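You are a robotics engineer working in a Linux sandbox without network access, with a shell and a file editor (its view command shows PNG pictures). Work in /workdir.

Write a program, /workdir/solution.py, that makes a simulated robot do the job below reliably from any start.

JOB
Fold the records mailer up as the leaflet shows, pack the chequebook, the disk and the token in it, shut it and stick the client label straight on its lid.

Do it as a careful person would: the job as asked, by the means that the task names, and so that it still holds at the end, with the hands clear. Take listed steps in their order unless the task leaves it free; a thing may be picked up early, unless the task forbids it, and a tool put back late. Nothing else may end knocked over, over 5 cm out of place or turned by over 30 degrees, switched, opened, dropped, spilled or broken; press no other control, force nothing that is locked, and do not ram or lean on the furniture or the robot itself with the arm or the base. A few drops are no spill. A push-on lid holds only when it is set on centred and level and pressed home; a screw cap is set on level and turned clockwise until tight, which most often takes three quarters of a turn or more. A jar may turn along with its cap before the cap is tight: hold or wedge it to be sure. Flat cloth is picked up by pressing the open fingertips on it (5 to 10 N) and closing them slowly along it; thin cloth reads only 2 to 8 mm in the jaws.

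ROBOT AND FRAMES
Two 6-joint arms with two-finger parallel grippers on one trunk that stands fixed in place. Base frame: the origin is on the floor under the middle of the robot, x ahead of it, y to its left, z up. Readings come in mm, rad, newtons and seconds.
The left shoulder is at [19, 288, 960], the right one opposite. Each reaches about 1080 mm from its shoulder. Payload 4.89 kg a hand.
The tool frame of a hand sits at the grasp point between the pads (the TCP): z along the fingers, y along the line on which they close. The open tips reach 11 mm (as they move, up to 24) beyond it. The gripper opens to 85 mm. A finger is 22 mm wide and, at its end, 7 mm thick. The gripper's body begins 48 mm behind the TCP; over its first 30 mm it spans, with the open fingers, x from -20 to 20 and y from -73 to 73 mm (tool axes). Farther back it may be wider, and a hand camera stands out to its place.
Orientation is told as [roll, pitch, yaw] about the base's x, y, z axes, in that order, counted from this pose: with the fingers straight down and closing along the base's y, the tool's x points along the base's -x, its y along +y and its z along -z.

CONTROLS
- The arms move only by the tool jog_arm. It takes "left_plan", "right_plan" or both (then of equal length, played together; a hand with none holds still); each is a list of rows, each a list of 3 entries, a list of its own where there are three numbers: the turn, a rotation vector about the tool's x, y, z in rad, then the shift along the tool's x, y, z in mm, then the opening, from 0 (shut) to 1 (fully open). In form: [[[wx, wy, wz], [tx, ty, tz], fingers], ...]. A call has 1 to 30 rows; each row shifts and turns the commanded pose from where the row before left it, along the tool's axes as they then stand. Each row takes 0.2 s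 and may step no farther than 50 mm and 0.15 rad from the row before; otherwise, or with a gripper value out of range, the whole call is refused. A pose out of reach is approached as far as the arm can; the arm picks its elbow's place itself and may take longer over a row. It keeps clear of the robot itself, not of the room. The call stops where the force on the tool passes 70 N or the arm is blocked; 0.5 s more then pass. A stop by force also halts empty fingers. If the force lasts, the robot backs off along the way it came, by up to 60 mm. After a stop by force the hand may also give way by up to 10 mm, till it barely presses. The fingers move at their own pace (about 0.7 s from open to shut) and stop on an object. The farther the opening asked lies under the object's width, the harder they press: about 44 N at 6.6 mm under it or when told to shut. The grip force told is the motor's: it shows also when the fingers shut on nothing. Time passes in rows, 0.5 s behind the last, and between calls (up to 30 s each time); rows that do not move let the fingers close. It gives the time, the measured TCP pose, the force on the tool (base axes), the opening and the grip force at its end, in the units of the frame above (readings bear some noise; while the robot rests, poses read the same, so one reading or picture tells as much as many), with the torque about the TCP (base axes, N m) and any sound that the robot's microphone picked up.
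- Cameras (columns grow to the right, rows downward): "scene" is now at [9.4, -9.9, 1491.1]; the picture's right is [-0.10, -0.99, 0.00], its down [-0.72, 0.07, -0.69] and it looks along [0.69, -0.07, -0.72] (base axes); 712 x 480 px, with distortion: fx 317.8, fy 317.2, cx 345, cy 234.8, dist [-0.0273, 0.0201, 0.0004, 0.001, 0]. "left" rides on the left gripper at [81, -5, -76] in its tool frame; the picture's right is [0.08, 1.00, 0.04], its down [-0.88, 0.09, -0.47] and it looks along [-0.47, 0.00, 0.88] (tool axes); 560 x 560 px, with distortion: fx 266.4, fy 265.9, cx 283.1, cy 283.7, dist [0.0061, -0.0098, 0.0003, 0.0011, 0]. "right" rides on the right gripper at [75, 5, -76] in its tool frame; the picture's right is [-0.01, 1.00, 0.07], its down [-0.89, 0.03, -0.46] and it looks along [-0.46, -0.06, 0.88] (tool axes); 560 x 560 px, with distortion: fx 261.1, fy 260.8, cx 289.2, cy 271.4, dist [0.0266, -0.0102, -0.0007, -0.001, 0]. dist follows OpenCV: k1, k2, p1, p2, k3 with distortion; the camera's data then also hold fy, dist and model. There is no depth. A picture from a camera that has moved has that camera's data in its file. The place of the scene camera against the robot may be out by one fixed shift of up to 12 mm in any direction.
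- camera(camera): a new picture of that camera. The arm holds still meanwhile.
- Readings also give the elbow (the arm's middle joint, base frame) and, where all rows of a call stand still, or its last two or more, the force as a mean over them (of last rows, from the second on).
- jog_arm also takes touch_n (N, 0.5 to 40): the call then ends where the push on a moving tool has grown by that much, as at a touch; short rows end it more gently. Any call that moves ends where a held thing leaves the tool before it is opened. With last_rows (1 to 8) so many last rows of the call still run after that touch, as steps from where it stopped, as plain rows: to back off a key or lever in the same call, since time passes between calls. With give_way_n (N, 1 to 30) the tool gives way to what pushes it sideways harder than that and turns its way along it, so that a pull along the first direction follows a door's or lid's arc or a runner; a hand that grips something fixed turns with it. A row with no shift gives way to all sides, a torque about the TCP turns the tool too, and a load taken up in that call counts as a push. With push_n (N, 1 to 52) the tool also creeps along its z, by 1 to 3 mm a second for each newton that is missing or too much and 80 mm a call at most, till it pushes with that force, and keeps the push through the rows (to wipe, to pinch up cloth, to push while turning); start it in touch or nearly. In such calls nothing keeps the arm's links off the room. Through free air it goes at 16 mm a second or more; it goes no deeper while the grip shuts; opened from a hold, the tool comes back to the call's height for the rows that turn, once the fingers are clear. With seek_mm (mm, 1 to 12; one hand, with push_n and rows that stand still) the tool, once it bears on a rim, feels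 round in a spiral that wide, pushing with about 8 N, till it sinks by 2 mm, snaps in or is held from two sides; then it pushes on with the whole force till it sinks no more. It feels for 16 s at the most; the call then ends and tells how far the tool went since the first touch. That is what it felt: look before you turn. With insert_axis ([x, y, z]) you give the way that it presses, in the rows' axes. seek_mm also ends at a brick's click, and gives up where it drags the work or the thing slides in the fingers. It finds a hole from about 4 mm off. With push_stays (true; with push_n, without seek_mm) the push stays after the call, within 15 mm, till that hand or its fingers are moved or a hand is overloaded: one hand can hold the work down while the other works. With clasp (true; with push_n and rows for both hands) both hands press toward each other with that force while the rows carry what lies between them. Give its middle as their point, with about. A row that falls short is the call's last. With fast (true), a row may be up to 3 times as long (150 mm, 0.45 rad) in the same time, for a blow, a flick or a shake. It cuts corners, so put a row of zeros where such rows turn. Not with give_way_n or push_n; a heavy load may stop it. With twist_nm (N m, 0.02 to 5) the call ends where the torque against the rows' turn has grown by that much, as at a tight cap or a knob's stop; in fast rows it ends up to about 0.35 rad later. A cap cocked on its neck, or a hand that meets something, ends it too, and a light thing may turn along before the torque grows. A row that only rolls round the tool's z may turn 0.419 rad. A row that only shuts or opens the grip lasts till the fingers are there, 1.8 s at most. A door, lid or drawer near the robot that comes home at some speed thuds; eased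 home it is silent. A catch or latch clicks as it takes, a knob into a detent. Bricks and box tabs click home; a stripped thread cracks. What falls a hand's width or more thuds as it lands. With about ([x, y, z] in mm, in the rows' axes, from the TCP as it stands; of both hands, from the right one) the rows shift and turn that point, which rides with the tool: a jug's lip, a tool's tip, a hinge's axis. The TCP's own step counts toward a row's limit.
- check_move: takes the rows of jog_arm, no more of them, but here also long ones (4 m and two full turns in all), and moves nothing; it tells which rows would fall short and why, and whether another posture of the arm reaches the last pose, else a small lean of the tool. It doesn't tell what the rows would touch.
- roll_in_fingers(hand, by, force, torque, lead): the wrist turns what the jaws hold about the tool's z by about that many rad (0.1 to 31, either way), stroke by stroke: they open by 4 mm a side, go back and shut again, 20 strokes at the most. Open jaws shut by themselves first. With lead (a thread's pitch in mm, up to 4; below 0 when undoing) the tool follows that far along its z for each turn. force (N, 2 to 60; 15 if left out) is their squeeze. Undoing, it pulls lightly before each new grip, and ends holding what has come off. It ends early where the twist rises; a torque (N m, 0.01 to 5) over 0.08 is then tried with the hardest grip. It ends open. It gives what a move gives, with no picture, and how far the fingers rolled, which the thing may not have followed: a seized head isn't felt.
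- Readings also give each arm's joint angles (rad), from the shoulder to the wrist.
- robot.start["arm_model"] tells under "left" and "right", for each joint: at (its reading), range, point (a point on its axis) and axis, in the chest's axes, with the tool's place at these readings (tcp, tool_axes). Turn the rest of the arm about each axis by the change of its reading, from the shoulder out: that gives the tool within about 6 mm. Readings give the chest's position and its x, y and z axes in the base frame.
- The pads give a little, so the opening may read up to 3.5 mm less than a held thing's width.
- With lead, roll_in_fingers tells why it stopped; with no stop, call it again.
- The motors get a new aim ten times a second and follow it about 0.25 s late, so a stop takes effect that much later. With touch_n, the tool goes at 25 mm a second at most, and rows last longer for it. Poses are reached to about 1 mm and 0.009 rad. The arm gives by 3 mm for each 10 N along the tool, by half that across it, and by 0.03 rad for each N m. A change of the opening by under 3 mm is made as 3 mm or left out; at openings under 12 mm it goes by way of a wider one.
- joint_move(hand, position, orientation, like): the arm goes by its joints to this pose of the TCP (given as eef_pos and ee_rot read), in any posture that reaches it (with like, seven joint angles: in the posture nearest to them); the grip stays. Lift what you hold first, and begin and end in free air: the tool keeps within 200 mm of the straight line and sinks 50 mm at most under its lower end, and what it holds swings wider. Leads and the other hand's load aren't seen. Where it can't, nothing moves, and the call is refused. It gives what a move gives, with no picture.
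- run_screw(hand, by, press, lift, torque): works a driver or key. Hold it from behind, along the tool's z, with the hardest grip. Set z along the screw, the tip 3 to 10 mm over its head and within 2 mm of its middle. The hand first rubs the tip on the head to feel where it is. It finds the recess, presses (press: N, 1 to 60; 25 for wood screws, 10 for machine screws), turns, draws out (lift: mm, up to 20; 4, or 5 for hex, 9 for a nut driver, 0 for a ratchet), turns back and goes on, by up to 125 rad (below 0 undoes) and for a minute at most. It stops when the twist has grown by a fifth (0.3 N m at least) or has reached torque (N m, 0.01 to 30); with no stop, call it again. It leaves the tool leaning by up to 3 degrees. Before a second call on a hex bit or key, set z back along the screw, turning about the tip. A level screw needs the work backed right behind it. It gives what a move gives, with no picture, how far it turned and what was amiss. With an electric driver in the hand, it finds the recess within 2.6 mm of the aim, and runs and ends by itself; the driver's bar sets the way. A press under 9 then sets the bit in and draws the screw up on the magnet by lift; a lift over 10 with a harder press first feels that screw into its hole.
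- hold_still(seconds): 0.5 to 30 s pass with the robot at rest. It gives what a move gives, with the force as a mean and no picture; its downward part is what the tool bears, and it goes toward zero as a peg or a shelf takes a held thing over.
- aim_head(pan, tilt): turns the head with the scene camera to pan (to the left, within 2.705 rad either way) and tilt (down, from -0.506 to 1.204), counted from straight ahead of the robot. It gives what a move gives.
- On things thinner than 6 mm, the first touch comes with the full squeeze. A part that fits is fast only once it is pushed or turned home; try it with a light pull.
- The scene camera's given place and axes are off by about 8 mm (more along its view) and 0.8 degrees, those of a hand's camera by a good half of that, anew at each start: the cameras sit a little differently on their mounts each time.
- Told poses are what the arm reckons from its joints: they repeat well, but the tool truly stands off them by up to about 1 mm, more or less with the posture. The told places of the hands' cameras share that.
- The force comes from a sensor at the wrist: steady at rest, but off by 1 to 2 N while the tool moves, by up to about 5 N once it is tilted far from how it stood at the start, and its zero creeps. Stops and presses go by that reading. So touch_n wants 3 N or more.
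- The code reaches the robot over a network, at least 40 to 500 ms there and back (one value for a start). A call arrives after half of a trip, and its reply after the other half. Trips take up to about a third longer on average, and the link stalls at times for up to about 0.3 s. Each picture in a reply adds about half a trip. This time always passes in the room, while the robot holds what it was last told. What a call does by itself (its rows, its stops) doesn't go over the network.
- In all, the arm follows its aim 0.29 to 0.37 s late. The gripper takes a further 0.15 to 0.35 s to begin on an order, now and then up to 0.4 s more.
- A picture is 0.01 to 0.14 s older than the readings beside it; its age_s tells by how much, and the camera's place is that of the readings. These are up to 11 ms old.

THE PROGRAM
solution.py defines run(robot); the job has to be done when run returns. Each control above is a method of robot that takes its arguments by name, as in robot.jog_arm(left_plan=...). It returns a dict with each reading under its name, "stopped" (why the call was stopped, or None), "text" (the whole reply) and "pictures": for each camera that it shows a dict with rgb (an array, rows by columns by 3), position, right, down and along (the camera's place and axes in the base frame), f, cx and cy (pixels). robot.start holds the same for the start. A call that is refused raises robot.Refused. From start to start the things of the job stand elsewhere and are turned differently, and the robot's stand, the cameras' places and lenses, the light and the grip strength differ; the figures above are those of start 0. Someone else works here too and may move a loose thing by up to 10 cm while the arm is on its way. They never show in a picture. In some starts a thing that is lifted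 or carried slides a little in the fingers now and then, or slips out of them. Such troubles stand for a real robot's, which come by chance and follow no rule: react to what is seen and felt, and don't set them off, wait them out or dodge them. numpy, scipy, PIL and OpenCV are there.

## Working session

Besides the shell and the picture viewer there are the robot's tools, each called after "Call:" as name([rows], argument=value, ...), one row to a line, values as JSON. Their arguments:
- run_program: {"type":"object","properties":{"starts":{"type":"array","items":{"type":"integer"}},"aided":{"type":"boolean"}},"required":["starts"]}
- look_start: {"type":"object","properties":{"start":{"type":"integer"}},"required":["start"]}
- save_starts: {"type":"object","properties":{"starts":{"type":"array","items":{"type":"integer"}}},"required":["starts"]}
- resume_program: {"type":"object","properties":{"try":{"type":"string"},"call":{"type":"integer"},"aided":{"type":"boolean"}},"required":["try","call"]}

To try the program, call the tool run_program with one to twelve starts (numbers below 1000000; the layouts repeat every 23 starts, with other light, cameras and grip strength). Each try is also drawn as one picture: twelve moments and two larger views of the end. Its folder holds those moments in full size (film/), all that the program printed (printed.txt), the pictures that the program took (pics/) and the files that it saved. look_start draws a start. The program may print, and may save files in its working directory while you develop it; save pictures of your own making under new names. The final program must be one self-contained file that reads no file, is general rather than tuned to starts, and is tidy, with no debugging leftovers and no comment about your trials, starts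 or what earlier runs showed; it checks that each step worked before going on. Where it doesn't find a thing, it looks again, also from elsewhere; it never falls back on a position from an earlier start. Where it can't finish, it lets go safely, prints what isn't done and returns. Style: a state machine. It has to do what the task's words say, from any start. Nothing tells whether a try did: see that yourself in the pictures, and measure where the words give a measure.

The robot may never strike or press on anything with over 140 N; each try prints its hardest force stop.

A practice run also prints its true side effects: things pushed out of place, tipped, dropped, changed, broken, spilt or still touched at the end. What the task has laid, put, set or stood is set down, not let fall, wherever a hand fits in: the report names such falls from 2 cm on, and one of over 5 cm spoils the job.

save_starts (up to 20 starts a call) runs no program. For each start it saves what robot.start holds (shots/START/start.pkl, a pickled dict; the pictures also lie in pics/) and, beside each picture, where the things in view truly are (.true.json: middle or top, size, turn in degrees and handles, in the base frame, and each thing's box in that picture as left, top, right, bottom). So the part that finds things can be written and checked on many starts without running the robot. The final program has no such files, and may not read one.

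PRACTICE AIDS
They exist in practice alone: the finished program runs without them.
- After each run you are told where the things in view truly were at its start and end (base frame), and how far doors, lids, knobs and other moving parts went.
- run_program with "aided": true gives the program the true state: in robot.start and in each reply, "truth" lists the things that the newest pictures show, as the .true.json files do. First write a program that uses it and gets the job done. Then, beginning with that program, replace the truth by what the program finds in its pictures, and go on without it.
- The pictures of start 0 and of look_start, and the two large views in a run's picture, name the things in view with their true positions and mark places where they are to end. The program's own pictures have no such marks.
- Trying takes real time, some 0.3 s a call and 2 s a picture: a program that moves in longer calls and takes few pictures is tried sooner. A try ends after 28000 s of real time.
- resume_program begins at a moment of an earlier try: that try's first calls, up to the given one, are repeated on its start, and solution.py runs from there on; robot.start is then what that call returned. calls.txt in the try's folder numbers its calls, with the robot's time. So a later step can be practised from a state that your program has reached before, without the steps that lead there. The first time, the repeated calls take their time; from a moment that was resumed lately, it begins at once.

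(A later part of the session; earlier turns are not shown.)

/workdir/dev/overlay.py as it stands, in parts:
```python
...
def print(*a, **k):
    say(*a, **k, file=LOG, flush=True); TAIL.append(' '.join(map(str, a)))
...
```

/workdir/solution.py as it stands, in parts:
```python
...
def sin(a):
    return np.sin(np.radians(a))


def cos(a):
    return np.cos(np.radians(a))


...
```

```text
truly, at the end (base frame, mm): client label middle [584.0, -211.0, 818.0], turned -73.0 degrees; records mailer right wall top middle [600.0, -278.0, 819.0], turned to 93.2 degrees (shut 90.0, open 0.0); records mailer left wall top middle [547.0, -111.0, 819.0], turned to 93.5 degrees (shut 90.0, open 0.0); records mailer right lid wing middle [599.0, -270.0, 791.0], turned to 89.1 degrees (shut 90.0, open 0.0); records mailer left lid wing middle [551.0, -118.0, 791.0], turned to 89.1 degrees (shut 90.0, open 0.0); records mailer right outer wall middle [601.0, -281.0, 785.0], turned to 89.6 degrees (shut 90.0, open 0.0); records mailer left outer wall middle [546.0, -108.0, 785.0], turned to 89.6 degrees (shut 90.0, open 0.0); records mailer right inner wall middle [599.0, -274.0, 785.0], turned to 86.2 degrees (shut 90.0, open 0.0); records mailer left inner wall middle [548.0, -114.0, 785.0], turned to 85.9 degrees (shut 90.0, open 0.0); records mailer lid middle [574.0, -194.0, 817.0], turned to 91.5 degrees (shut 90.0, open 0.0); records mailer front wall middle [517.0, -212.0, 784.0], turned to 89.4 degrees (shut 90.0, open 0.0); records mailer tuck flap middle [520.0, -211.0, 783.0], turned to 88.1 degrees (shut 90.0, open 0.0); records mailer back wall middle [629.0, -177.0, 785.0], turned to 90.8 degrees (shut 90.0, open 0.0); blue desk pad middle [814.0, -196.0, 746.0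], turned -8.0 degrees
truly, parts that move: records mailer left front ear turns from 90 (shut) to 0 (open) degrees: -0 at the start, -75.3 to 170.4 on the way, 89.5 at the end; records mailer left inner wall turns from 90 (shut) to 0 (open) degrees: -0 at the start, -0 to 111.5 on the way, 85.9 at the end; records mailer left wall top turns from 90 (shut) to 0 (open) degrees: -0 at the start, -0 to 99.3 on the way, 93.5 at the end; records mailer left outer wall turns from 90 (shut) to 0 (open) degrees: 0 at the start, 0 to 90.4 on the way, 89.6 at the end; records mailer front wall turns from 90 (shut) to 0 (open) degrees: 0 at the start, 0 to 161.2 on the way, 89.4 at the end; records mailer left lid wing turns from 90 (shut) to 0 (open) degrees: 0 at the start, 0 to 164.7 on the way, 89.1 at the end; records mailer left back ear turns from 90 (shut) to 0 (open) degrees: 0 at the start, -62.6 to 165 on the way, 89.5 at the end; records mailer right front ear turns from 90 (shut) to 0 (open) degrees: -0 at the start, -75.3 to 169.3 on the way, 89.5 at the end
```

```bash
cd /workdir && cmp solution.py runs/087_start139/solution.py && echo "solution.py is the tested one" && rm -rf tmp/src_087 && cp -r src tmp/src_087 && cp solution.py tmp/solution_087.py && python3 - <<'EOF'
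import numpy as np, glob
from PIL import Image, ImageDraw
D={133:((658,-162,-89),(655,-234),(650,-52),(653,-143)),
134:((696,-156,-94),(686,-228),(698,-46),(693,-137)),
135:((660,-226,-94),(652,-298),(663,-116),(658,-207)),
136:((611,-284,-87),(609,-355),(602,-173),(606,-264)),
138:((673,-133,-83),(677,-206),(655,-25),(667,-115)),
139:((668,-272,-95),(659,-345),(675,-163),(668,-254)),
140:((669,-109,-80),(677,-182),(646,-2),(662,-92)),
141:((674,-102,-86),(675,-175),(662,7),(669,-84)),
142:((625,-286,-98),(611,-357),(636,-177),(624,-267)),
143:((648,-265,-98),(635,-334),(658,-153),(647,-243)),
144:((664,-155,-84),(668,-228),(649,-47),(659,-137)),
145:((584,-211,-73),(601,-281),(546,-108),(574,-194))}
for s,(l,r,le,lid) in D.items():
    d=np.subtract(r,le); yaw=np.degrees(np.arctan2(d[1],d[0])); c,sn=np.cos(np.radians(yaw)),np.sin(np.radians(yaw))
    o=np.subtract(l[:2],lid)
    print(s,'skew %.1f'%(l[2]-yaw),'offset in lid %.1f %.1f'%(c*o[0]+sn*o[1],-sn*o[0]+c*o[1]))
runs=sorted(glob.glob('/workdir/runs/087_start*'))
o=Image.new('RGB',(400*4,400*3))
for k,r in enumerate(runs):
    p=sorted(glob.glob(r+'/pics/*.png'))
    sc=[i for i,f in enumerate(p) if 'scene' in f]
    f=p[sc[-6 if r.endswith('139') else -4]-1]
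    im=Image.open(f).resize((400,400)); ImageDraw.Draw(im).text((5,5),r[-3:]+' '+f[-13:],fill='yellow')
    o.paste(im,(400*(k%4),400*(k//4)))
o.save('/workdir/tmp/v2.png')
for s in (139,140): print(s,[f.split('/')[-1][:-4] for f in sorted(glob.glob(f'/workdir/runs/087_start{s}/pics/*.png'))][-48:])
EOF
```

```text
solution.py is the tested one
133 skew -0.6 offset in lid 19.1 4.5
134 skew -0.2 offset in lid 18.8 4.2
135 skew -0.5 offset in lid 18.8 3.1
136 skew 0.8 offset in lid 20.2 4.2
138 skew 0.1 offset in lid 18.6 3.8
139 skew 0.0 offset in lid 17.9 1.6
140 skew 0.2 offset in lid 17.9 4.0
141 skew -0.1 offset in lid 18.3 3.7
142 skew -0.1 offset in lid 18.7 3.6
143 skew -0.8 offset in lid 21.7 3.8
144 skew 0.0 offset in lid 18.4 3.1
145 skew -0.6 offset in lid 19.2 4.4
139 ['276_right', '287_scene', '288_left', '289_right', '300_scene', '301_left', '302_right', '316_scene', '317_left', '318_right', '321_right', '323_right', '325_right', '327_right', '335_right', '340_right', '342_right', '344_right', '351_right', '357_right', '359_right', '362_right', '369_right', '375_right', '378_scene', '379_left', '380_right', '398_scene', '399_left', '400_right', '403_scene', '404_left', '405_right', '406_scene', '407_left', '408_right', '421_scene', '422_left', '423_right', '425_scene', '427_right', '429_right', '436_left', '447_right', '465_right', '467_scene', '468_left', '469_right']
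140 ['320_left', '321_right', '324_right', '326_right', '333_right', '339_right', '341_right', '343_right', '350_right', '354_right', '358_right', '368_scene', '369_left', '370_right', '373_right', '375_right', '377_right', '379_right', '386_right', '392_right', '394_right', '396_right', '398_right', '400_right', '410_scene', '411_left', '412_right', '416_right', '418_right', '420_right', '422_right', '429_right', '435_right', '438_scene', '439_left', '440_right', '455_scene', '456_left', '457_right', '459_scene', '462_right', '464_right', '471_left', '482_right', '500_right', '502_scene', '503_left', '504_right']
```

View /workdir/tmp/v2.png

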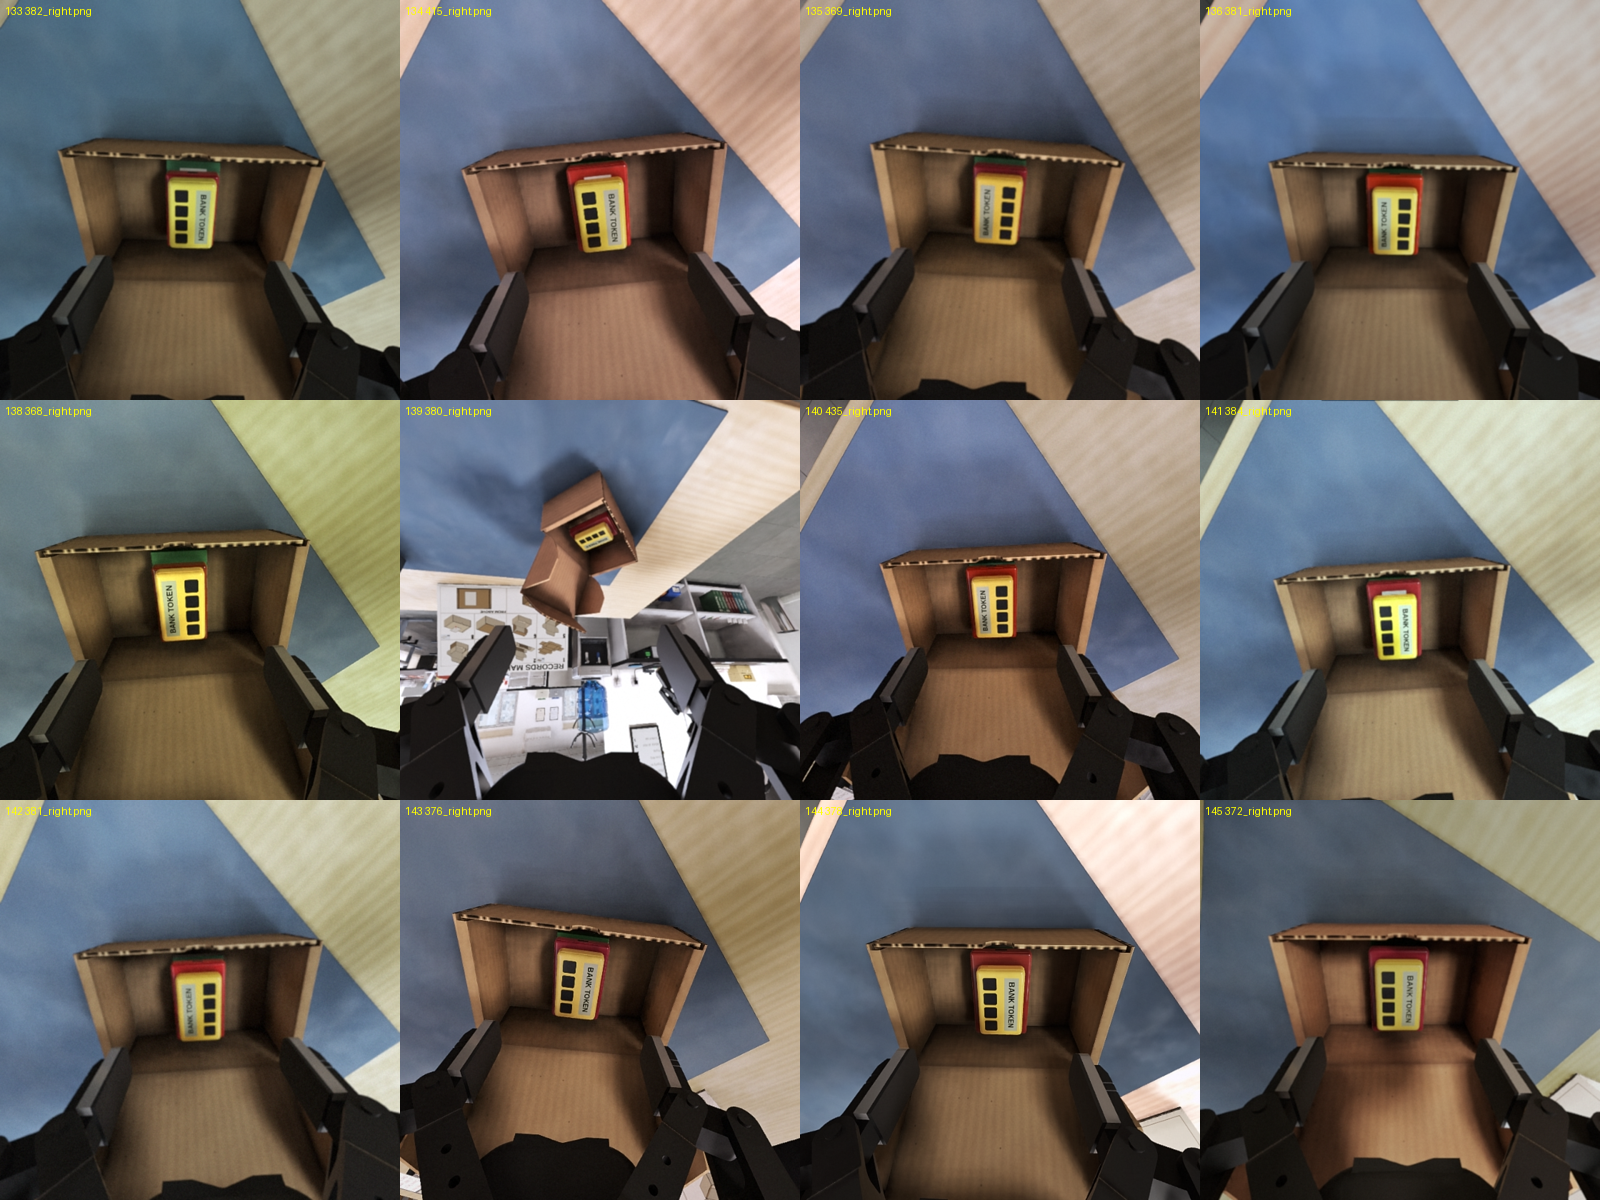

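```bash
cd /workdir && python3 - <<'EOF'
import glob, json, numpy as np
from PIL import Image, ImageDraw
def sheet(files, cols, size, out):
    o=Image.new('RGB',(size*cols,size*-(-len(files)//cols)))
    for k,f in enumerate(files):
        im=Image.open(f)
        if im.width>600: im=im.crop((206,100,506,400))
        im=im.resize((size,size)); ImageDraw.Draw(im).text((5,5),f.split('/')[-3][-3:]+' '+f.split('/')[-1],fill='yellow')
        o.paste(im,(size*(k%cols),size*(k//cols)))
    o.save(out)
fs=[]
for r in sorted(glob.glob('/workdir/runs/087_start*')):
    p=sorted(glob.glob(r+'/pics/*.png')); sc=[i for i,f in enumerate(p) if 'scene' in f]
    last=p[sc[-7 if r.endswith('139') else -4]-1]
    pos=lambda f: np.array(json.load(open(f[:-3]+'json'))['position'])
    fs.append([f for f in p if np.linalg.norm(pos(f)-pos(last))<15][0])
sheet(fs,6,270,'/workdir/tmp/v2.png')
g=lambda s,n: glob.glob(f'/workdir/runs/087_start{s}/pics/{n}_*.png')[0]
sheet([g(139,n) for n in (398,399,400,423)]+[g(140,n) for n in (350,354,358,375,400,410,416,418)],4,400,'/workdir/tmp/v.png')
EOF
```

```text
(no output)
```

View /workdir/tmp/v2.png

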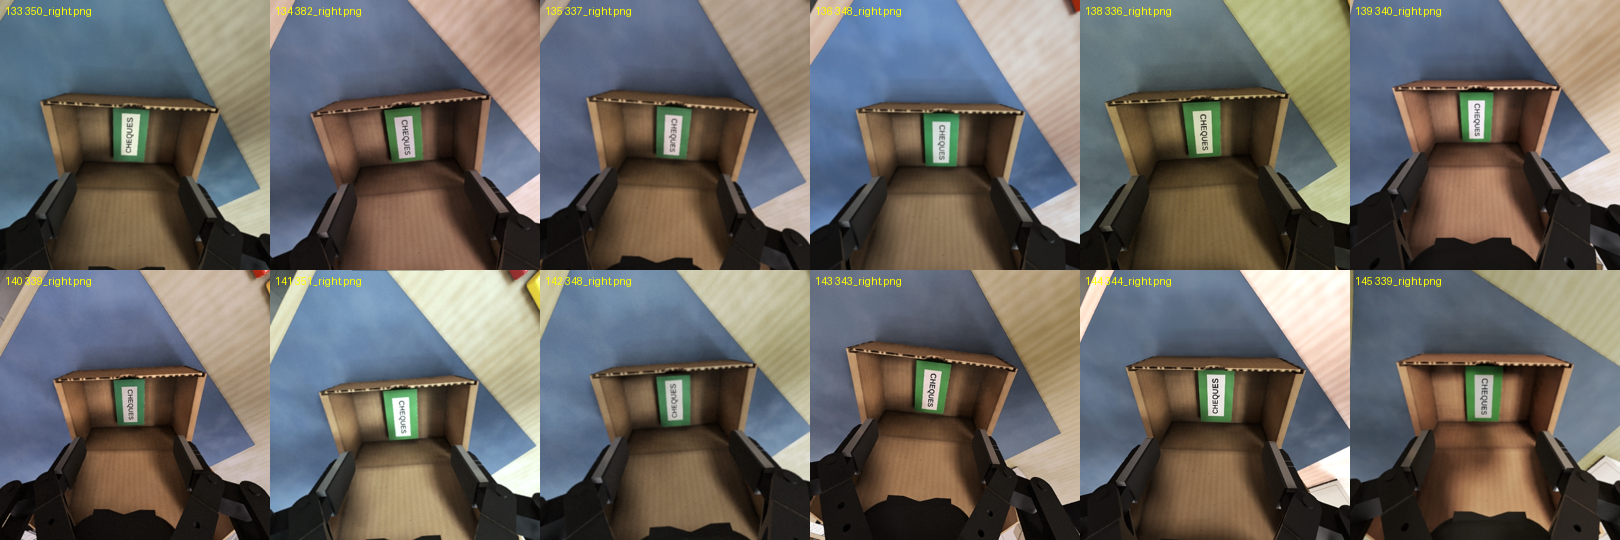

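View /workdir/tmp/v.png

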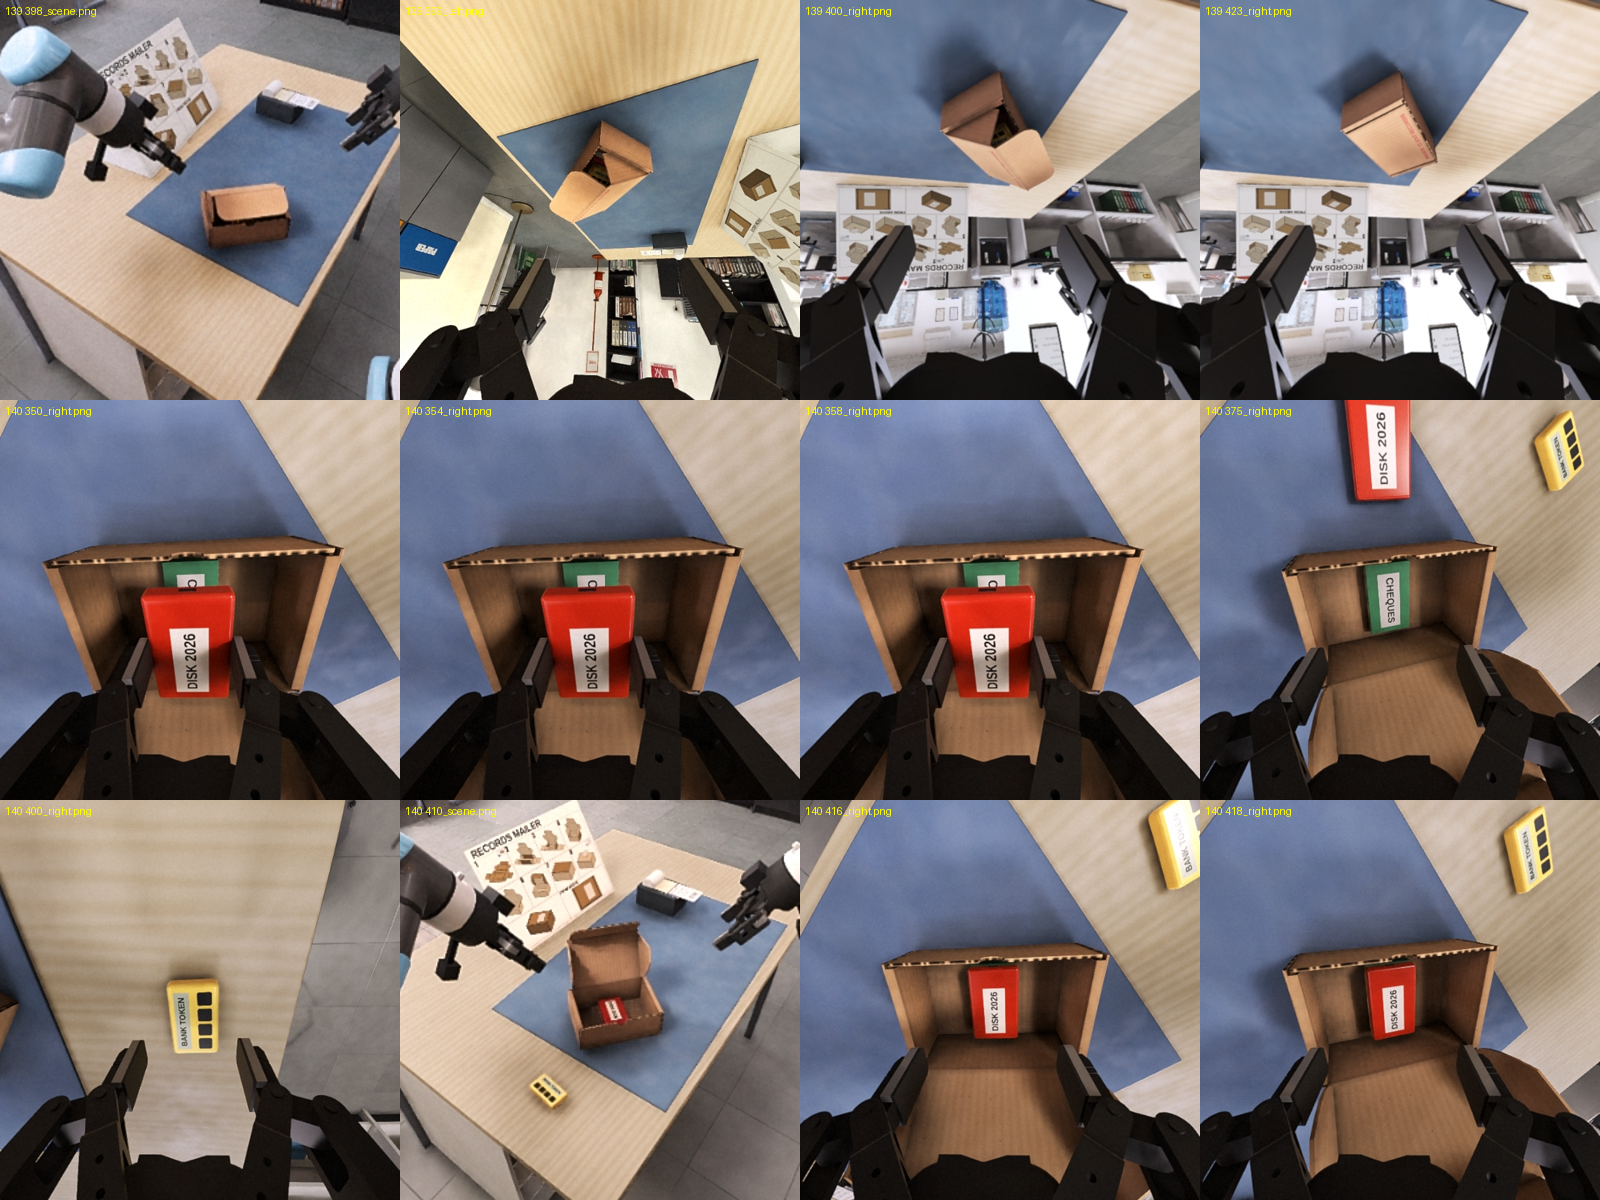

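```bash
cd /workdir && python3 - <<'EOF'
import glob, json, numpy as np
from PIL import Image, ImageDraw
L=[l.split() for l in open('/workdir/runs/087_start140/calls.txt') if l[0].isdigit()]
t=[float(l[1]) for l in L]
print(' '.join(f"{l[0]}:{'CAM' if l[3]=='camera' else '%.1f'%(t[i]-t[i-1])}" for i,l in enumerate(L) if 300<=int(l[0])<=380))
g=lambda s,n: glob.glob(f'/workdir/runs/087_start{s}/pics/{n}_*.png')[0]
o=Image.new('RGB',(1500,560))
for k,n in enumerate((333,350,386)):
    im=Image.open(g(140,n)).crop((140,190,390,470)).resize((500,560),Image.LANCZOS); ImageDraw.Draw(im).text((5,5),str(n),fill='yellow'); o.paste(im,(500*k,0))
o.save('/workdir/tmp/v.png')
EOF
```

```text
300:CAM 301:2.8 302:CAM 303:1.8 304:3.2 305:0.9 306:1.9 307:2.8 308:2.8 309:CAM 310:1.0 311:1.3 312:1.3 313:CAM 314:1.0 315:1.3 316:1.3 317:CAM 318:1.0 319:1.2 320:3.1 321:2.8 322:1.3 323:2.3 324:3.1 325:2.7 326:CAM 327:CAM 328:CAM 329:3.0 330:2.7 331:CAM 332:1.8 333:CAM 334:2.4 335:CAM 336:2.8 337:CAM 338:1.8 339:2.9 340:0.9 341:1.9 342:1.5 343:2.6 344:CAM 345:1.0 346:5.4 347:1.5 348:2.3 349:CAM 350:1.4 351:CAM 352:1.8 353:CAM 354:2.4 355:CAM 356:2.9 357:CAM 358:1.9 359:3.0 360:0.9 361:1.7 362:2.0 363:1.5 364:2.5 365:2.9 366:2.7 367:CAM 368:CAM 369:CAM 370:2.9 371:0.9 372:2.7 373:CAM 374:1.8 375:CAM 376:2.4 377:CAM 378:2.9 379:CAM 380:1.9
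```

View /workdir/tmp/v.png

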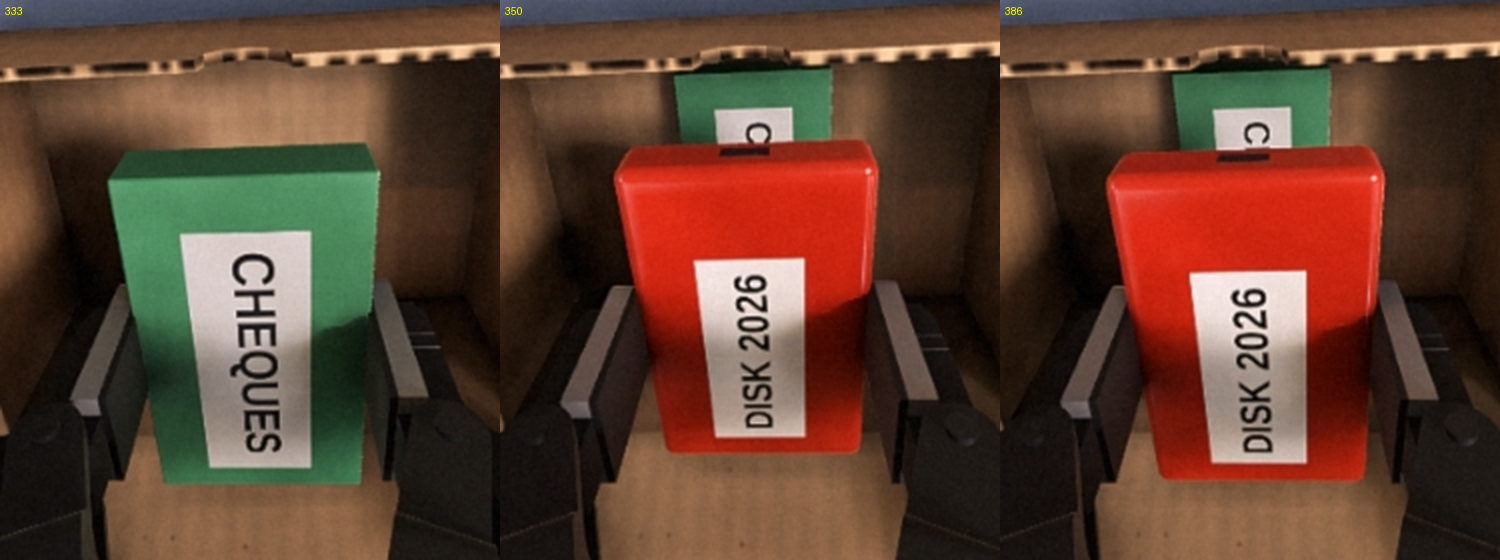

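Call:
run_program(starts=[1007,2311,5150,9042,17389,40404,77123,123456,314159,500001,765432,999331])

```text
start 1007: the program ran to its end; ended at 835 s after 399 calls; force stops 0; side effects: none; picture: runs/088_start1007/film.png
truly, at the start (base frame, mm): records mailer middle [767.0, -358.0, 750.0], turned -57.0 degrees; chequebook middle [773.0, -20.0, 756.0], turned -72.0 degrees; records mailer inside top [770.0, -356.0, 751.0], turned -57.0 degrees; disk middle [527.0, -90.0, 757.0], turned -100.0 degrees; token middle [675.0, -11.0, 756.0], turned 37.0 degrees; client label middle [1036.0, -447.0, 819.0], turned -47.0 degrees; records mailer left inner wall middle [658.0, -189.0, 750.0], turned to -0.0 degrees (shut 90.0, open 0.0); records mailer left front ear middle [628.0, -312.0, 750.0], turned to -0.0 degrees (shut 90.0, open 0.0); records mailer left wall top middle [679.0, -221.0, 750.0], turned to -0.0 degrees (shut 90.0, open 0.0); records mailer front wall middle [689.0, -408.0, 750.0], turned to 0.0 degrees (shut 90.0, open 0.0); records mailer left outer wall middle [699.0, -252.0, 750.0], turned to 0.0 degrees (shut 90.0, open 0.0); records mailer left back ear middle [783.0, -212.0, 750.0], turned to 0.0 degrees (shut 90.0, open 0.0)
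truly, at the end (base frame, mm): client label middle [658.0, -160.0, 818.0], turned -95.0 degrees; records mailer right wall top middle [649.0, -228.0, 819.0], turned to 92.8 degrees (shut 90.0, open 0.0); records mailer left wall top middle [662.0, -53.0, 819.0], turned to 94.0 degrees (shut 90.0, open 0.0); records mailer left front ear middle [629.0, -50.0, 783.0], turned to 89.5 degrees (shut 90.0, open 0.0); records mailer right lid wing middle [651.0, -220.0, 791.0], turned to 89.2 degrees (shut 90.0, open 0.0); records mailer right outer wall middle [649.0, -231.0, 784.0], turned to 89.6 degrees (shut 90.0, open 0.0); records mailer left lid wing middle [663.0, -61.0, 791.0], turned to 89.1 degrees (shut 90.0, open 0.0); records mailer left outer wall middle [662.0, -49.0, 784.0], turned to 89.6 degrees (shut 90.0, open 0.0); records mailer right inner wall middle [649.0, -224.0, 784.0], turned to 86.6 degrees (shut 90.0, open 0.0); records mailer left inner wall middle [662.0, -56.0, 784.0], turned to 85.4 degrees (shut 90.0, open 0.0); records mailer lid middle [656.0, -140.0, 816.0], turned to 91.5 degrees (shut 90.0, open 0.0); records mailer front wall middle [596.0, -136.0, 784.0], turned to 89.4 degrees (shut 90.0, open 0.0); records mailer tuck flap middle [599.0, -136.0, 783.0], turned to 88.1 degrees (shut 90.0, open 0.0); records mailer back wall middle [714.0, -144.0, 784.0], turned to 90.8 degrees (shut 90.0, open 0.0); blue desk pad middle [837.0, -298.0, 746.0], turned -47.0 degrees
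truly, parts that move: records mailer left inner wall turns from 90 (shut) to 0 (open) degrees: -0 at the start, -0 to 108.4 on the way, 85.4 at the end; records mailer left front ear turns from 90 (shut) to 0 (open) degrees: -0 at the start, -75.7 to 171.2 on the way, 89.5 at the end; records mailer left wall top turns from 90 (shut) to 0 (open) degrees: -0 at the start, -0 to 99.7 on the way, 94 at the end; records mailer front wall turns from 90 (shut) to 0 (open) degrees: 0 at the start, 0 to 161.2 on the way, 89.4 at the end; records mailer left outer wall turns from 90 (shut) to 0 (open) degrees: 0 at the start, 0 to 90.4 on the way, 89.6 at the end; records mailer left back ear turns from 90 (shut) to 0 (open) degrees: 0 at the start, -59.3 to 165.9 on the way, 89.5 at the end; records mailer back wall turns from 90 (shut) to 0 (open) degrees: -0 at the start, -0.5 to 156.9 on the way, 90.8 at the end; records mailer right front ear turns from 90 (shut) to 0 (open) degrees: -0 at the start, -75.7 to 170.6 on the way, 89.5 at the end

start 2311: the program ran to its end; ended at 782 s after 393 calls; force stops 0; side effects: none; picture: runs/088_start2311/film.png
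truly, at the start (base frame, mm): records mailer middle [749.0, -433.0, 740.0], turned -39.0 degrees; chequebook middle [752.0, -132.0, 747.0], turned -172.0 degrees; records mailer inside top [752.0, -430.0, 742.0], turned -39.0 degrees; disk middle [517.0, -175.0, 747.0], turned -158.0 degrees; token middle [712.0, -31.0, 747.0], turned -52.0 degrees; client label middle [1011.0, -531.0, 809.0], turned -49.0 degrees; records mailer left front ear middle [603.0, -432.0, 740.0], turned to -0.0 degrees (shut 90.0, open 0.0); records mailer left inner wall middle [594.0, -306.0, 740.0], turned to -0.0 degrees (shut 90.0, open 0.0); records mailer left wall top middle [623.0, -330.0, 740.0], turned to -0.0 degrees (shut 90.0, open 0.0); records mailer left outer wall middle [652.0, -354.0, 740.0], turned to 0.0 degrees (shut 90.0, open 0.0); records mailer front wall middle [690.0, -505.0, 740.0], turned to 0.0 degrees (shut 90.0, open 0.0); records mailer left back ear middle [719.0, -290.0, 740.0], turned to 0.0 degrees (shut 90.0, open 0.0)
truly, at the end (base frame, mm): client label middle [651.0, -235.0, 809.0], turned -93.0 degrees; records mailer right wall top middle [642.0, -303.0, 809.0], turned to 92.7 degrees (shut 90.0, open 0.0); records mailer left wall top middle [652.0, -127.0, 809.0], turned to 94.1 degrees (shut 90.0, open 0.0); records mailer right lid wing middle [644.0, -295.0, 781.0], turned to 89.2 degrees (shut 90.0, open 0.0); records mailer left lid wing middle [653.0, -135.0, 781.0], turned to 89.1 degrees (shut 90.0, open 0.0); records mailer right outer wall middle [642.0, -306.0, 775.0], turned to 89.6 degrees (shut 90.0, open 0.0); records mailer left outer wall middle [652.0, -124.0, 775.0], turned to 89.6 degrees (shut 90.0, open 0.0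); records mailer right inner wall middle [642.0, -299.0, 775.0], turned to 86.7 degrees (shut 90.0, open 0.0); records mailer left inner wall middle [652.0, -131.0, 775.0], turned to 85.3 degrees (shut 90.0, open 0.0); records mailer lid middle [648.0, -215.0, 807.0], turned to 91.5 degrees (shut 90.0, open 0.0); records mailer front wall middle [588.0, -212.0, 775.0], turned to 89.4 degrees (shut 90.0, open 0.0); records mailer tuck flap middle [591.0, -212.0, 774.0], turned to 88.1 degrees (shut 90.0, open 0.0); records mailer back wall middle [705.0, -218.0, 775.0], turned to 90.8 degrees (shut 90.0, open 0.0); blue desk pad middle [817.0, -376.0, 737.0], turned -49.0 degrees
truly, parts that move: records mailer left front ear turns from 90 (shut) to 0 (open) degrees: -0 at the start, -78.1 to 170.3 on the way, 89.5 at the end; records mailer left inner wall turns from 90 (shut) to 0 (open) degrees: -0 at the start, -0 to 108.7 on the way, 85.3 at the end; records mailer left wall top turns from 90 (shut) to 0 (open) degrees: -0 at the start, -0 to 97.3 on the way, 94.1 at the end; records mailer left outer wall turns from 90 (shut) to 0 (open) degrees: 0 at the start, 0 to 90.4 on the way, 89.6 at the end; records mailer front wall turns from 90 (shut) to 0 (open) degrees: 0 at the start, 0 to 161.5 on the way, 89.4 at the end; records mailer left back ear turns from 90 (shut) to 0 (open) degrees: 0 at the start, -76.1 to 166.8 on the way, 89.5 at the end; records mailer back wall turns from 90 (shut) to 0 (open) degrees: -0 at the start, -0.5 to 160.9 on the way, 90.8 at the end; records mailer left lid wing turns from 90 (shut) to 0 (open) degrees: 0 at the start, 0 to 163.6 on the way, 89.1 at the end

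start 5150: the program ran to its end; ended at 814 s after 402 calls; force stops 0; side effects: none; picture: runs/088_start5150/film.png
truly, at the start (base frame, mm): records mailer middle [729.0, -474.0, 734.0], turned -41.0 degrees; chequebook middle [610.0, -216.0, 740.0], turned -62.0 degrees; records mailer inside top [732.0, -471.0, 736.0], turned -41.0 degrees; disk middle [577.0, -84.0, 739.0], turned 129.0 degrees; token middle [681.0, -71.0, 741.0], turned -69.0 degrees; client label middle [998.0, -547.0, 803.0], turned -45.0 degrees; records mailer left front ear middle [583.0, -468.0, 734.0], turned to -0.0 degrees (shut 90.0, open 0.0); records mailer front wall middle [668.0, -544.0, 734.0], turned to 0.0 degrees (shut 90.0, open 0.0); records mailer left outer wall middle [634.0, -391.0, 734.0], turned to 0.0 degrees (shut 90.0, open 0.0); records mailer left wall top middle [606.0, -366.0, 734.0], turned to -0.0 degrees (shut 90.0, open 0.0); records mailer left inner wall middle [578.0, -342.0, 734.0], turned to -0.0 degrees (shut 90.0, open 0.0); records mailer right front ear middle [755.0, -618.0, 734.0], turned to -0.0 degrees (shut 90.0, open 0.0); records mailer left back ear middle [704.0, -329.0, 734.0], turned to 0.0 degrees (shut 90.0, open 0.0); records mailer back wall middle [791.0, -403.0, 734.0], turned to -0.0 degrees (shut 90.0, open 0.0); blue desk pad middle [792.0, -407.0, 731.0], turned -45.0 degrees; records mailer right outer wall middle [824.0, -556.0, 734.0], turned to 0.0 degrees (shut 90.0, open 0.0)
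truly, at the end (base frame, mm): client label middle [606.0, -280.0, 803.0], turned -89.0 degrees; records mailer right wall top middle [604.0, -348.0, 803.0], turned to 92.7 degrees (shut 90.0, open 0.0); records mailer left wall top middle [600.0, -173.0, 803.0], turned to 93.9 degrees (shut 90.0, open 0.0); records mailer right front ear middle [572.0, -349.0, 768.0], turned to 89.5 degrees (shut 90.0, open 0.0); records mailer right lid wing middle [606.0, -341.0, 775.0], turned to 89.2 degrees (shut 90.0, open 0.0); records mailer right outer wall middle [605.0, -352.0, 769.0], turned to 89.6 degrees (shut 90.0, open 0.0); records mailer left lid wing middle [602.0, -181.0, 775.0], turned to 89.1 degrees (shut 90.0, open 0.0); records mailer left outer wall middle [600.0, -170.0, 769.0], turned to 89.6 degrees (shut 90.0, open 0.0); records mailer right inner wall middle [604.0, -345.0, 769.0], turned to 86.7 degrees (shut 90.0, open 0.0); records mailer left inner wall middle [600.0, -177.0, 769.0], turned to 85.5 degrees (shut 90.0, open 0.0); records mailer lid middle [603.0, -261.0, 801.0], turned to 91.5 degrees (shut 90.0, open 0.0); records mailer front wall middle [543.0, -262.0, 768.0], turned to 89.4 degrees (shut 90.0, open 0.0); records mailer tuck flap middle [546.0, -262.0, 767.0], turned to 88.1 degrees (shut 90.0, open 0.0); records mailer back wall middle [661.0, -259.0, 769.0], turned to 90.8 degrees (shut 90.0, open 0.0); blue desk pad middle [793.0, -407.0, 731.0], turned -45.0 degrees
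truly, parts that move: records mailer left front ear turns from 90 (shut) to 0 (open) degrees: -0 at the start, -37.1 to 170.1 on the way, 89.5 at the end; records mailer front wall turns from 90 (shut) to 0 (open) degrees: 0 at the start, 0 to 161.2 on the way, 89.4 at the end; records mailer left outer wall turns from 90 (shut) to 0 (open) degrees: 0 at the start, 0 to 90.4 on the way, 89.6 at the end; records mailer left wall top turns from 90 (shut) to 0 (open) degrees: -0 at the start, -0 to 98 on the way, 93.9 at the end; records mailer left inner wall turns from 90 (shut) to 0 (open) degrees: -0 at the start, -0 to 107.6 on the way, 85.5 at the end; records mailer right front ear turns from 90 (shut) to 0 (open) degrees: -0 at the start, -75.9 to 172 on the way, 89.5 at the end; records mailer left back ear turns from 90 (shut) to 0 (open) degrees: 0 at the start, -67.1 to 165.9 on the way, 89.5 at the end; records mailer back wall turns from 90 (shut) to 0 (open) degrees: -0 at the start, -0.5 to 159.3 on the way, 90.8 at the end

start 9042: the program ran to its end; ended at 788 s after 401 calls; force stops 0; side effects: none; picture: runs/088_start9042/film.png
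truly, at the start (base frame, mm): records mailer middle [806.0, -288.0, 750.0], turned -48.0 degrees; chequebook middle [573.0, -12.0, 756.0], turned -35.0 degrees; records mailer inside top [808.0, -285.0, 751.0], turned -48.0 degrees; disk middle [827.0, 7.0, 757.0], turned -19.0 degrees; token middle [719.0, 107.0, 756.0], turned -41.0 degrees; client label middle [1078.0, -350.0, 819.0], turned -42.0 degrees; records mailer front wall middle [736.0, -350.0, 750.0], turned to 0.0 degrees (shut 90.0, open 0.0); records mailer left front ear middle [661.0, -264.0, 750.0], turned to -0.0 degrees (shut 90.0, open 0.0); records mailer left outer wall middle [722.0, -194.0, 750.0], turned to 0.0 degrees (shut 90.0, open 0.0); records mailer right front ear middle [812.0, -434.0, 750.0], turned to -0.0 degrees (shut 90.0, open 0.0); records mailer left wall top middle [697.0, -166.0, 750.0], turned to -0.0 degrees (shut 90.0, open 0.0); records mailer left inner wall middle [672.0, -138.0, 750.0], turned to -0.0 degrees (shut 90.0, open 0.0); records mailer right outer wall middle [889.0, -381.0, 750.0], turned to 0.0 degrees (shut 90.0, open 0.0); blue desk pad middle [865.0, -221.0, 746.0], turned -42.0 degrees; records mailer back wall middle [876.0, -225.0, 750.0], turned to -0.0 degrees (shut 90.0, open 0.0); records mailer left back ear middle [799.0, -141.0, 750.0], turned to 0.0 degrees (shut 90.0, open 0.0)
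truly, at the end (base frame, mm): client label middle [672.0, -101.0, 819.0], turned -88.0 degrees; records mailer right wall top middle [670.0, -170.0, 819.0], turned to 93.1 degrees (shut 90.0, open 0.0); records mailer left wall top middle [664.0, 5.0, 819.0], turned to 94.3 degrees (shut 90.0, open 0.0); records mailer right lid wing middle [672.0, -162.0, 791.0], turned to 89.1 degrees (shut 90.0, open 0.0); records mailer left lid wing middle [666.0, -2.0, 791.0], turned to 89.1 degrees (shut 90.0, open 0.0); records mailer right outer wall middle [670.0, -173.0, 785.0], turned to 89.6 degrees (shut 90.0, open 0.0); records mailer left outer wall middle [664.0, 9.0, 785.0], turned to 89.6 degrees (shut 90.0, open 0.0); records mailer right inner wall middle [670.0, -166.0, 785.0], turned to 86.3 degrees (shut 90.0, open 0.0); records mailer left inner wall middle [664.0, 2.0, 785.0], turned to 85.1 degrees (shut 90.0, open 0.0); records mailer lid middle [668.0, -82.0, 817.0], turned to 91.5 degrees (shut 90.0, open 0.0); records mailer front wall middle [608.0, -84.0, 784.0], turned to 89.4 degrees (shut 90.0, open 0.0); records mailer tuck flap middle [611.0, -84.0, 783.0], turned to 88.1 degrees (shut 90.0, open 0.0); records mailer back wall middle [726.0, -80.0, 785.0], turned to 90.8 degrees (shut 90.0, open 0.0); blue desk pad middle [866.0, -221.0, 746.0], turned -42.0 degrees
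truly, parts that move: records mailer front wall turns from 90 (shut) to 0 (open) degrees: 0 at the start, 0 to 161.4 on the way, 89.4 at the end; records mailer left front ear turns from 90 (shut) to 0 (open) degrees: -0 at the start, -76.6 to 169 on the way, 89.5 at the end; records mailer left outer wall turns from 90 (shut) to 0 (open) degrees: 0 at the start, 0 to 90.4 on the way, 89.6 at the end; records mailer right front ear turns from 90 (shut) to 0 (open) degrees: -0 at the start, -76.6 to 171.7 on the way, 89.5 at the end; records mailer left wall top turns from 90 (shut) to 0 (open) degrees: -0 at the start, -0 to 97.5 on the way, 94.3 at the end; records mailer left inner wall turns from 90 (shut) to 0 (open) degrees: -0 at the start, -0 to 111.9 on the way, 85.1 at the end; records mailer right outer wall turns from 90 (shut) to 0 (open) degrees: 0 at the start, 0 to 90.3 on the way, 89.6 at the end; records mailer back wall turns from 90 (shut) to 0 (open) degrees: -0 at the start, -0.6 to 156.7 on the way, 90.8 at the end

start 17389: the program ran to its end; ended at 810 s after 422 calls; force stops 0; side effects: none; picture: runs/088_start17389/film.png
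truly, at the start (base frame, mm): records mailer middle [808.0, -531.0, 746.0], turned -46.0 degrees; chequebook middle [828.0, -116.0, 752.0], turned -53.0 degrees; records mailer inside top [811.0, -528.0, 747.0], turned -46.0 degrees; disk middle [632.0, -71.0, 751.0], turned -55.0 degrees; token middle [723.0, -212.0, 752.0], turned 56.0 degrees; client label middle [1048.0, -563.0, 815.0], turned -48.0 degrees; records mailer left front ear middle [663.0, -513.0, 746.0], turned to -0.0 degrees (shut 90.0, open 0.0); records mailer left inner wall middle [669.0, -386.0, 746.0], turned to -0.0 degrees (shut 90.0, open 0.0); records mailer left wall top middle [695.0, -413.0, 746.0], turned to -0.0 degrees (shut 90.0, open 0.0); records mailer left outer wall middle [721.0, -440.0, 746.0], turned to -0.0 degrees (shut 90.0, open 0.0); records mailer front wall middle [741.0, -595.0, 746.0], turned to 0.0 degrees (shut 90.0, open 0.0)
truly, at the end (base frame, mm): records mailer middle [666.0, -257.0, 746.0], turned -88.0 degrees; client label middle [672.0, -276.0, 814.0], turned -89.0 degrees; records mailer left wall top middle [664.0, -169.0, 814.0], turned to 94.4 degrees (shut 90.0, open 0.0); records mailer right wall top middle [669.0, -345.0, 815.0], turned to 92.6 degrees (shut 90.0, open 0.0); records mailer right lid wing middle [670.0, -337.0, 787.0], turned to 89.2 degrees (shut 90.0, open 0.0); records mailer left lid wing middle [666.0, -177.0, 787.0], turned to 89.1 degrees (shut 90.0, open 0.0); records mailer left outer wall middle [664.0, -166.0, 780.0], turned to 89.6 degrees (shut 90.0, open 0.0); records mailer right outer wall middle [669.0, -348.0, 780.0], turned to 89.6 degrees (shut 90.0, open 0.0); records mailer right inner wall middle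 [669.0, -341.0, 780.0], turned to 86.8 degrees (shut 90.0, open 0.0); records mailer left inner wall middle [664.0, -173.0, 780.0], turned to 85.0 degrees (shut 90.0, open 0.0); records mailer lid middle [667.0, -257.0, 812.0], turned to 91.5 degrees (shut 90.0, open 0.0); records mailer front wall middle [607.0, -259.0, 780.0], turned to 89.4 degrees (shut 90.0, open 0.0); records mailer tuck flap middle [610.0, -259.0, 779.0], turned to 88.1 degrees (shut 90.0, open 0.0); records mailer back wall middle [725.0, -255.0, 780.0], turned to 90.8 degrees (shut 90.0, open 0.0); blue desk pad middle [851.0, -413.0, 742.0], turned -48.0 degrees
truly, parts that move: records mailer left front ear turns from 90 (shut) to 0 (open) degrees: -0 at the start, -36 to 171.9 on the way, 89.5 at the end; records mailer left inner wall turns from 90 (shut) to 0 (open) degrees: -0 at the start, -0 to 110.4 on the way, 85 at the end; records mailer left wall top turns from 90 (shut) to 0 (open) degrees: -0 at the start, -0 to 98.3 on the way, 94.4 at the end; records mailer left outer wall turns from 90 (shut) to 0 (open) degrees: -0 at the start, -0 to 90.4 on the way, 89.6 at the end; records mailer front wall turns from 90 (shut) to 0 (open) degrees: 0 at the start, 0 to 160.6 on the way, 89.4 at the end; records mailer left back ear turns from 90 (shut) to 0 (open) degrees: 0 at the start, -56.9 to 165.6 on the way, 89.5 at the end; records mailer back wall turns from 90 (shut) to 0 (open) degrees: -0 at the start, -0.5 to 156.2 on the way, 90.8 at the end; records mailer left lid wing turns from 90 (shut) to 0 (open) degrees: 0 at the start, 0 to 161.6 on the way, 89.1 at the end
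clear_space: the right hand lost what it held

start 40404: the program ran to its end; ended at 791 s after 393 calls; force stops 0; side effects: none; picture: runs/088_start40404/film.png
truly, at the start (base frame, mm): records mailer middle [824.0, -462.0, 747.0], turned -31.0 degrees; chequebook middle [746.0, -166.0, 753.0], turned -122.0 degrees; records mailer inside top [826.0, -459.0, 749.0], turned -31.0 degrees; disk middle [654.0, -23.0, 752.0], turned 165.0 degrees; token middle [771.0, -50.0, 754.0], turned -92.0 degrees; client label middle [1062.0, -513.0, 816.0], turned -49.0 degrees; records mailer left front ear middle [678.0, -482.0, 747.0], turned to -0.0 degrees (shut 90.0, open 0.0); records mailer front wall middle [775.0, -542.0, 747.0], turned to 0.0 degrees (shut 90.0, open 0.0); records mailer left wall top middle [684.0, -377.0, 747.0], turned to -0.0 degrees (shut 90.0, open 0.0); records mailer left outer wall middle [716.0, -397.0, 747.0], turned to 0.0 degrees (shut 90.0, open 0.0); records mailer left inner wall middle [652.0, -358.0, 747.0], turned to -0.0 degrees (shut 90.0, open 0.0); records mailer left back ear middle [774.0, -324.0, 747.0], turned to 0.0 degrees (shut 90.0, open 0.0); records mailer right front ear middle [873.0, -600.0, 747.0], turned to -0.0 degrees (shut 90.0, open 0.0); records mailer left lid wing middle [830.0, -249.0, 747.0], turned to 0.0 degrees (shut 90.0, open 0.0); records mailer back wall middle [872.0, -382.0, 747.0], turned to -0.0 degrees (shut 90.0, open 0.0); blue desk pad middle [867.0, -359.0, 744.0], turned -49.0 degrees
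truly, at the end (base frame, mm): client label middle [689.0, -224.0, 816.0], turned -97.0 degrees; records mailer right wall top middle [675.0, -290.0, 816.0], turned to 92.7 degrees (shut 90.0, open 0.0); records mailer left wall top middle [695.0, -115.0, 816.0], turned to 94.2 degrees (shut 90.0, open 0.0); records mailer right lid wing middle [678.0, -282.0, 788.0], turned to 89.2 degrees (shut 90.0, open 0.0); records mailer right outer wall middle [675.0, -293.0, 782.0], turned to 89.6 degrees (shut 90.0, open 0.0); records mailer right inner wall middle [676.0, -286.0, 782.0], turned to 86.7 degrees (shut 90.0, open 0.0); records mailer left lid wing middle [696.0, -123.0, 788.0], turned to 89.1 degrees (shut 90.0, open 0.0); records mailer left outer wall middle [696.0, -112.0, 782.0], turned to 89.6 degrees (shut 90.0, open 0.0); records mailer left inner wall middle [695.0, -119.0, 782.0], turned to 85.2 degrees (shut 90.0, open 0.0); records mailer lid middle [686.0, -203.0, 814.0], turned to 91.5 degrees (shut 90.0, open 0.0); records mailer front wall middle [626.0, -196.0, 781.0], turned to 89.4 degrees (shut 90.0, open 0.0); records mailer tuck flap middle [629.0, -196.0, 781.0], turned to 88.1 degrees (shut 90.0, open 0.0); records mailer back wall middle [743.0, -209.0, 782.0], turned to 90.8 degrees (shut 90.0, open 0.0); blue desk pad middle [867.0, -360.0, 744.0], turned -49.0 degrees
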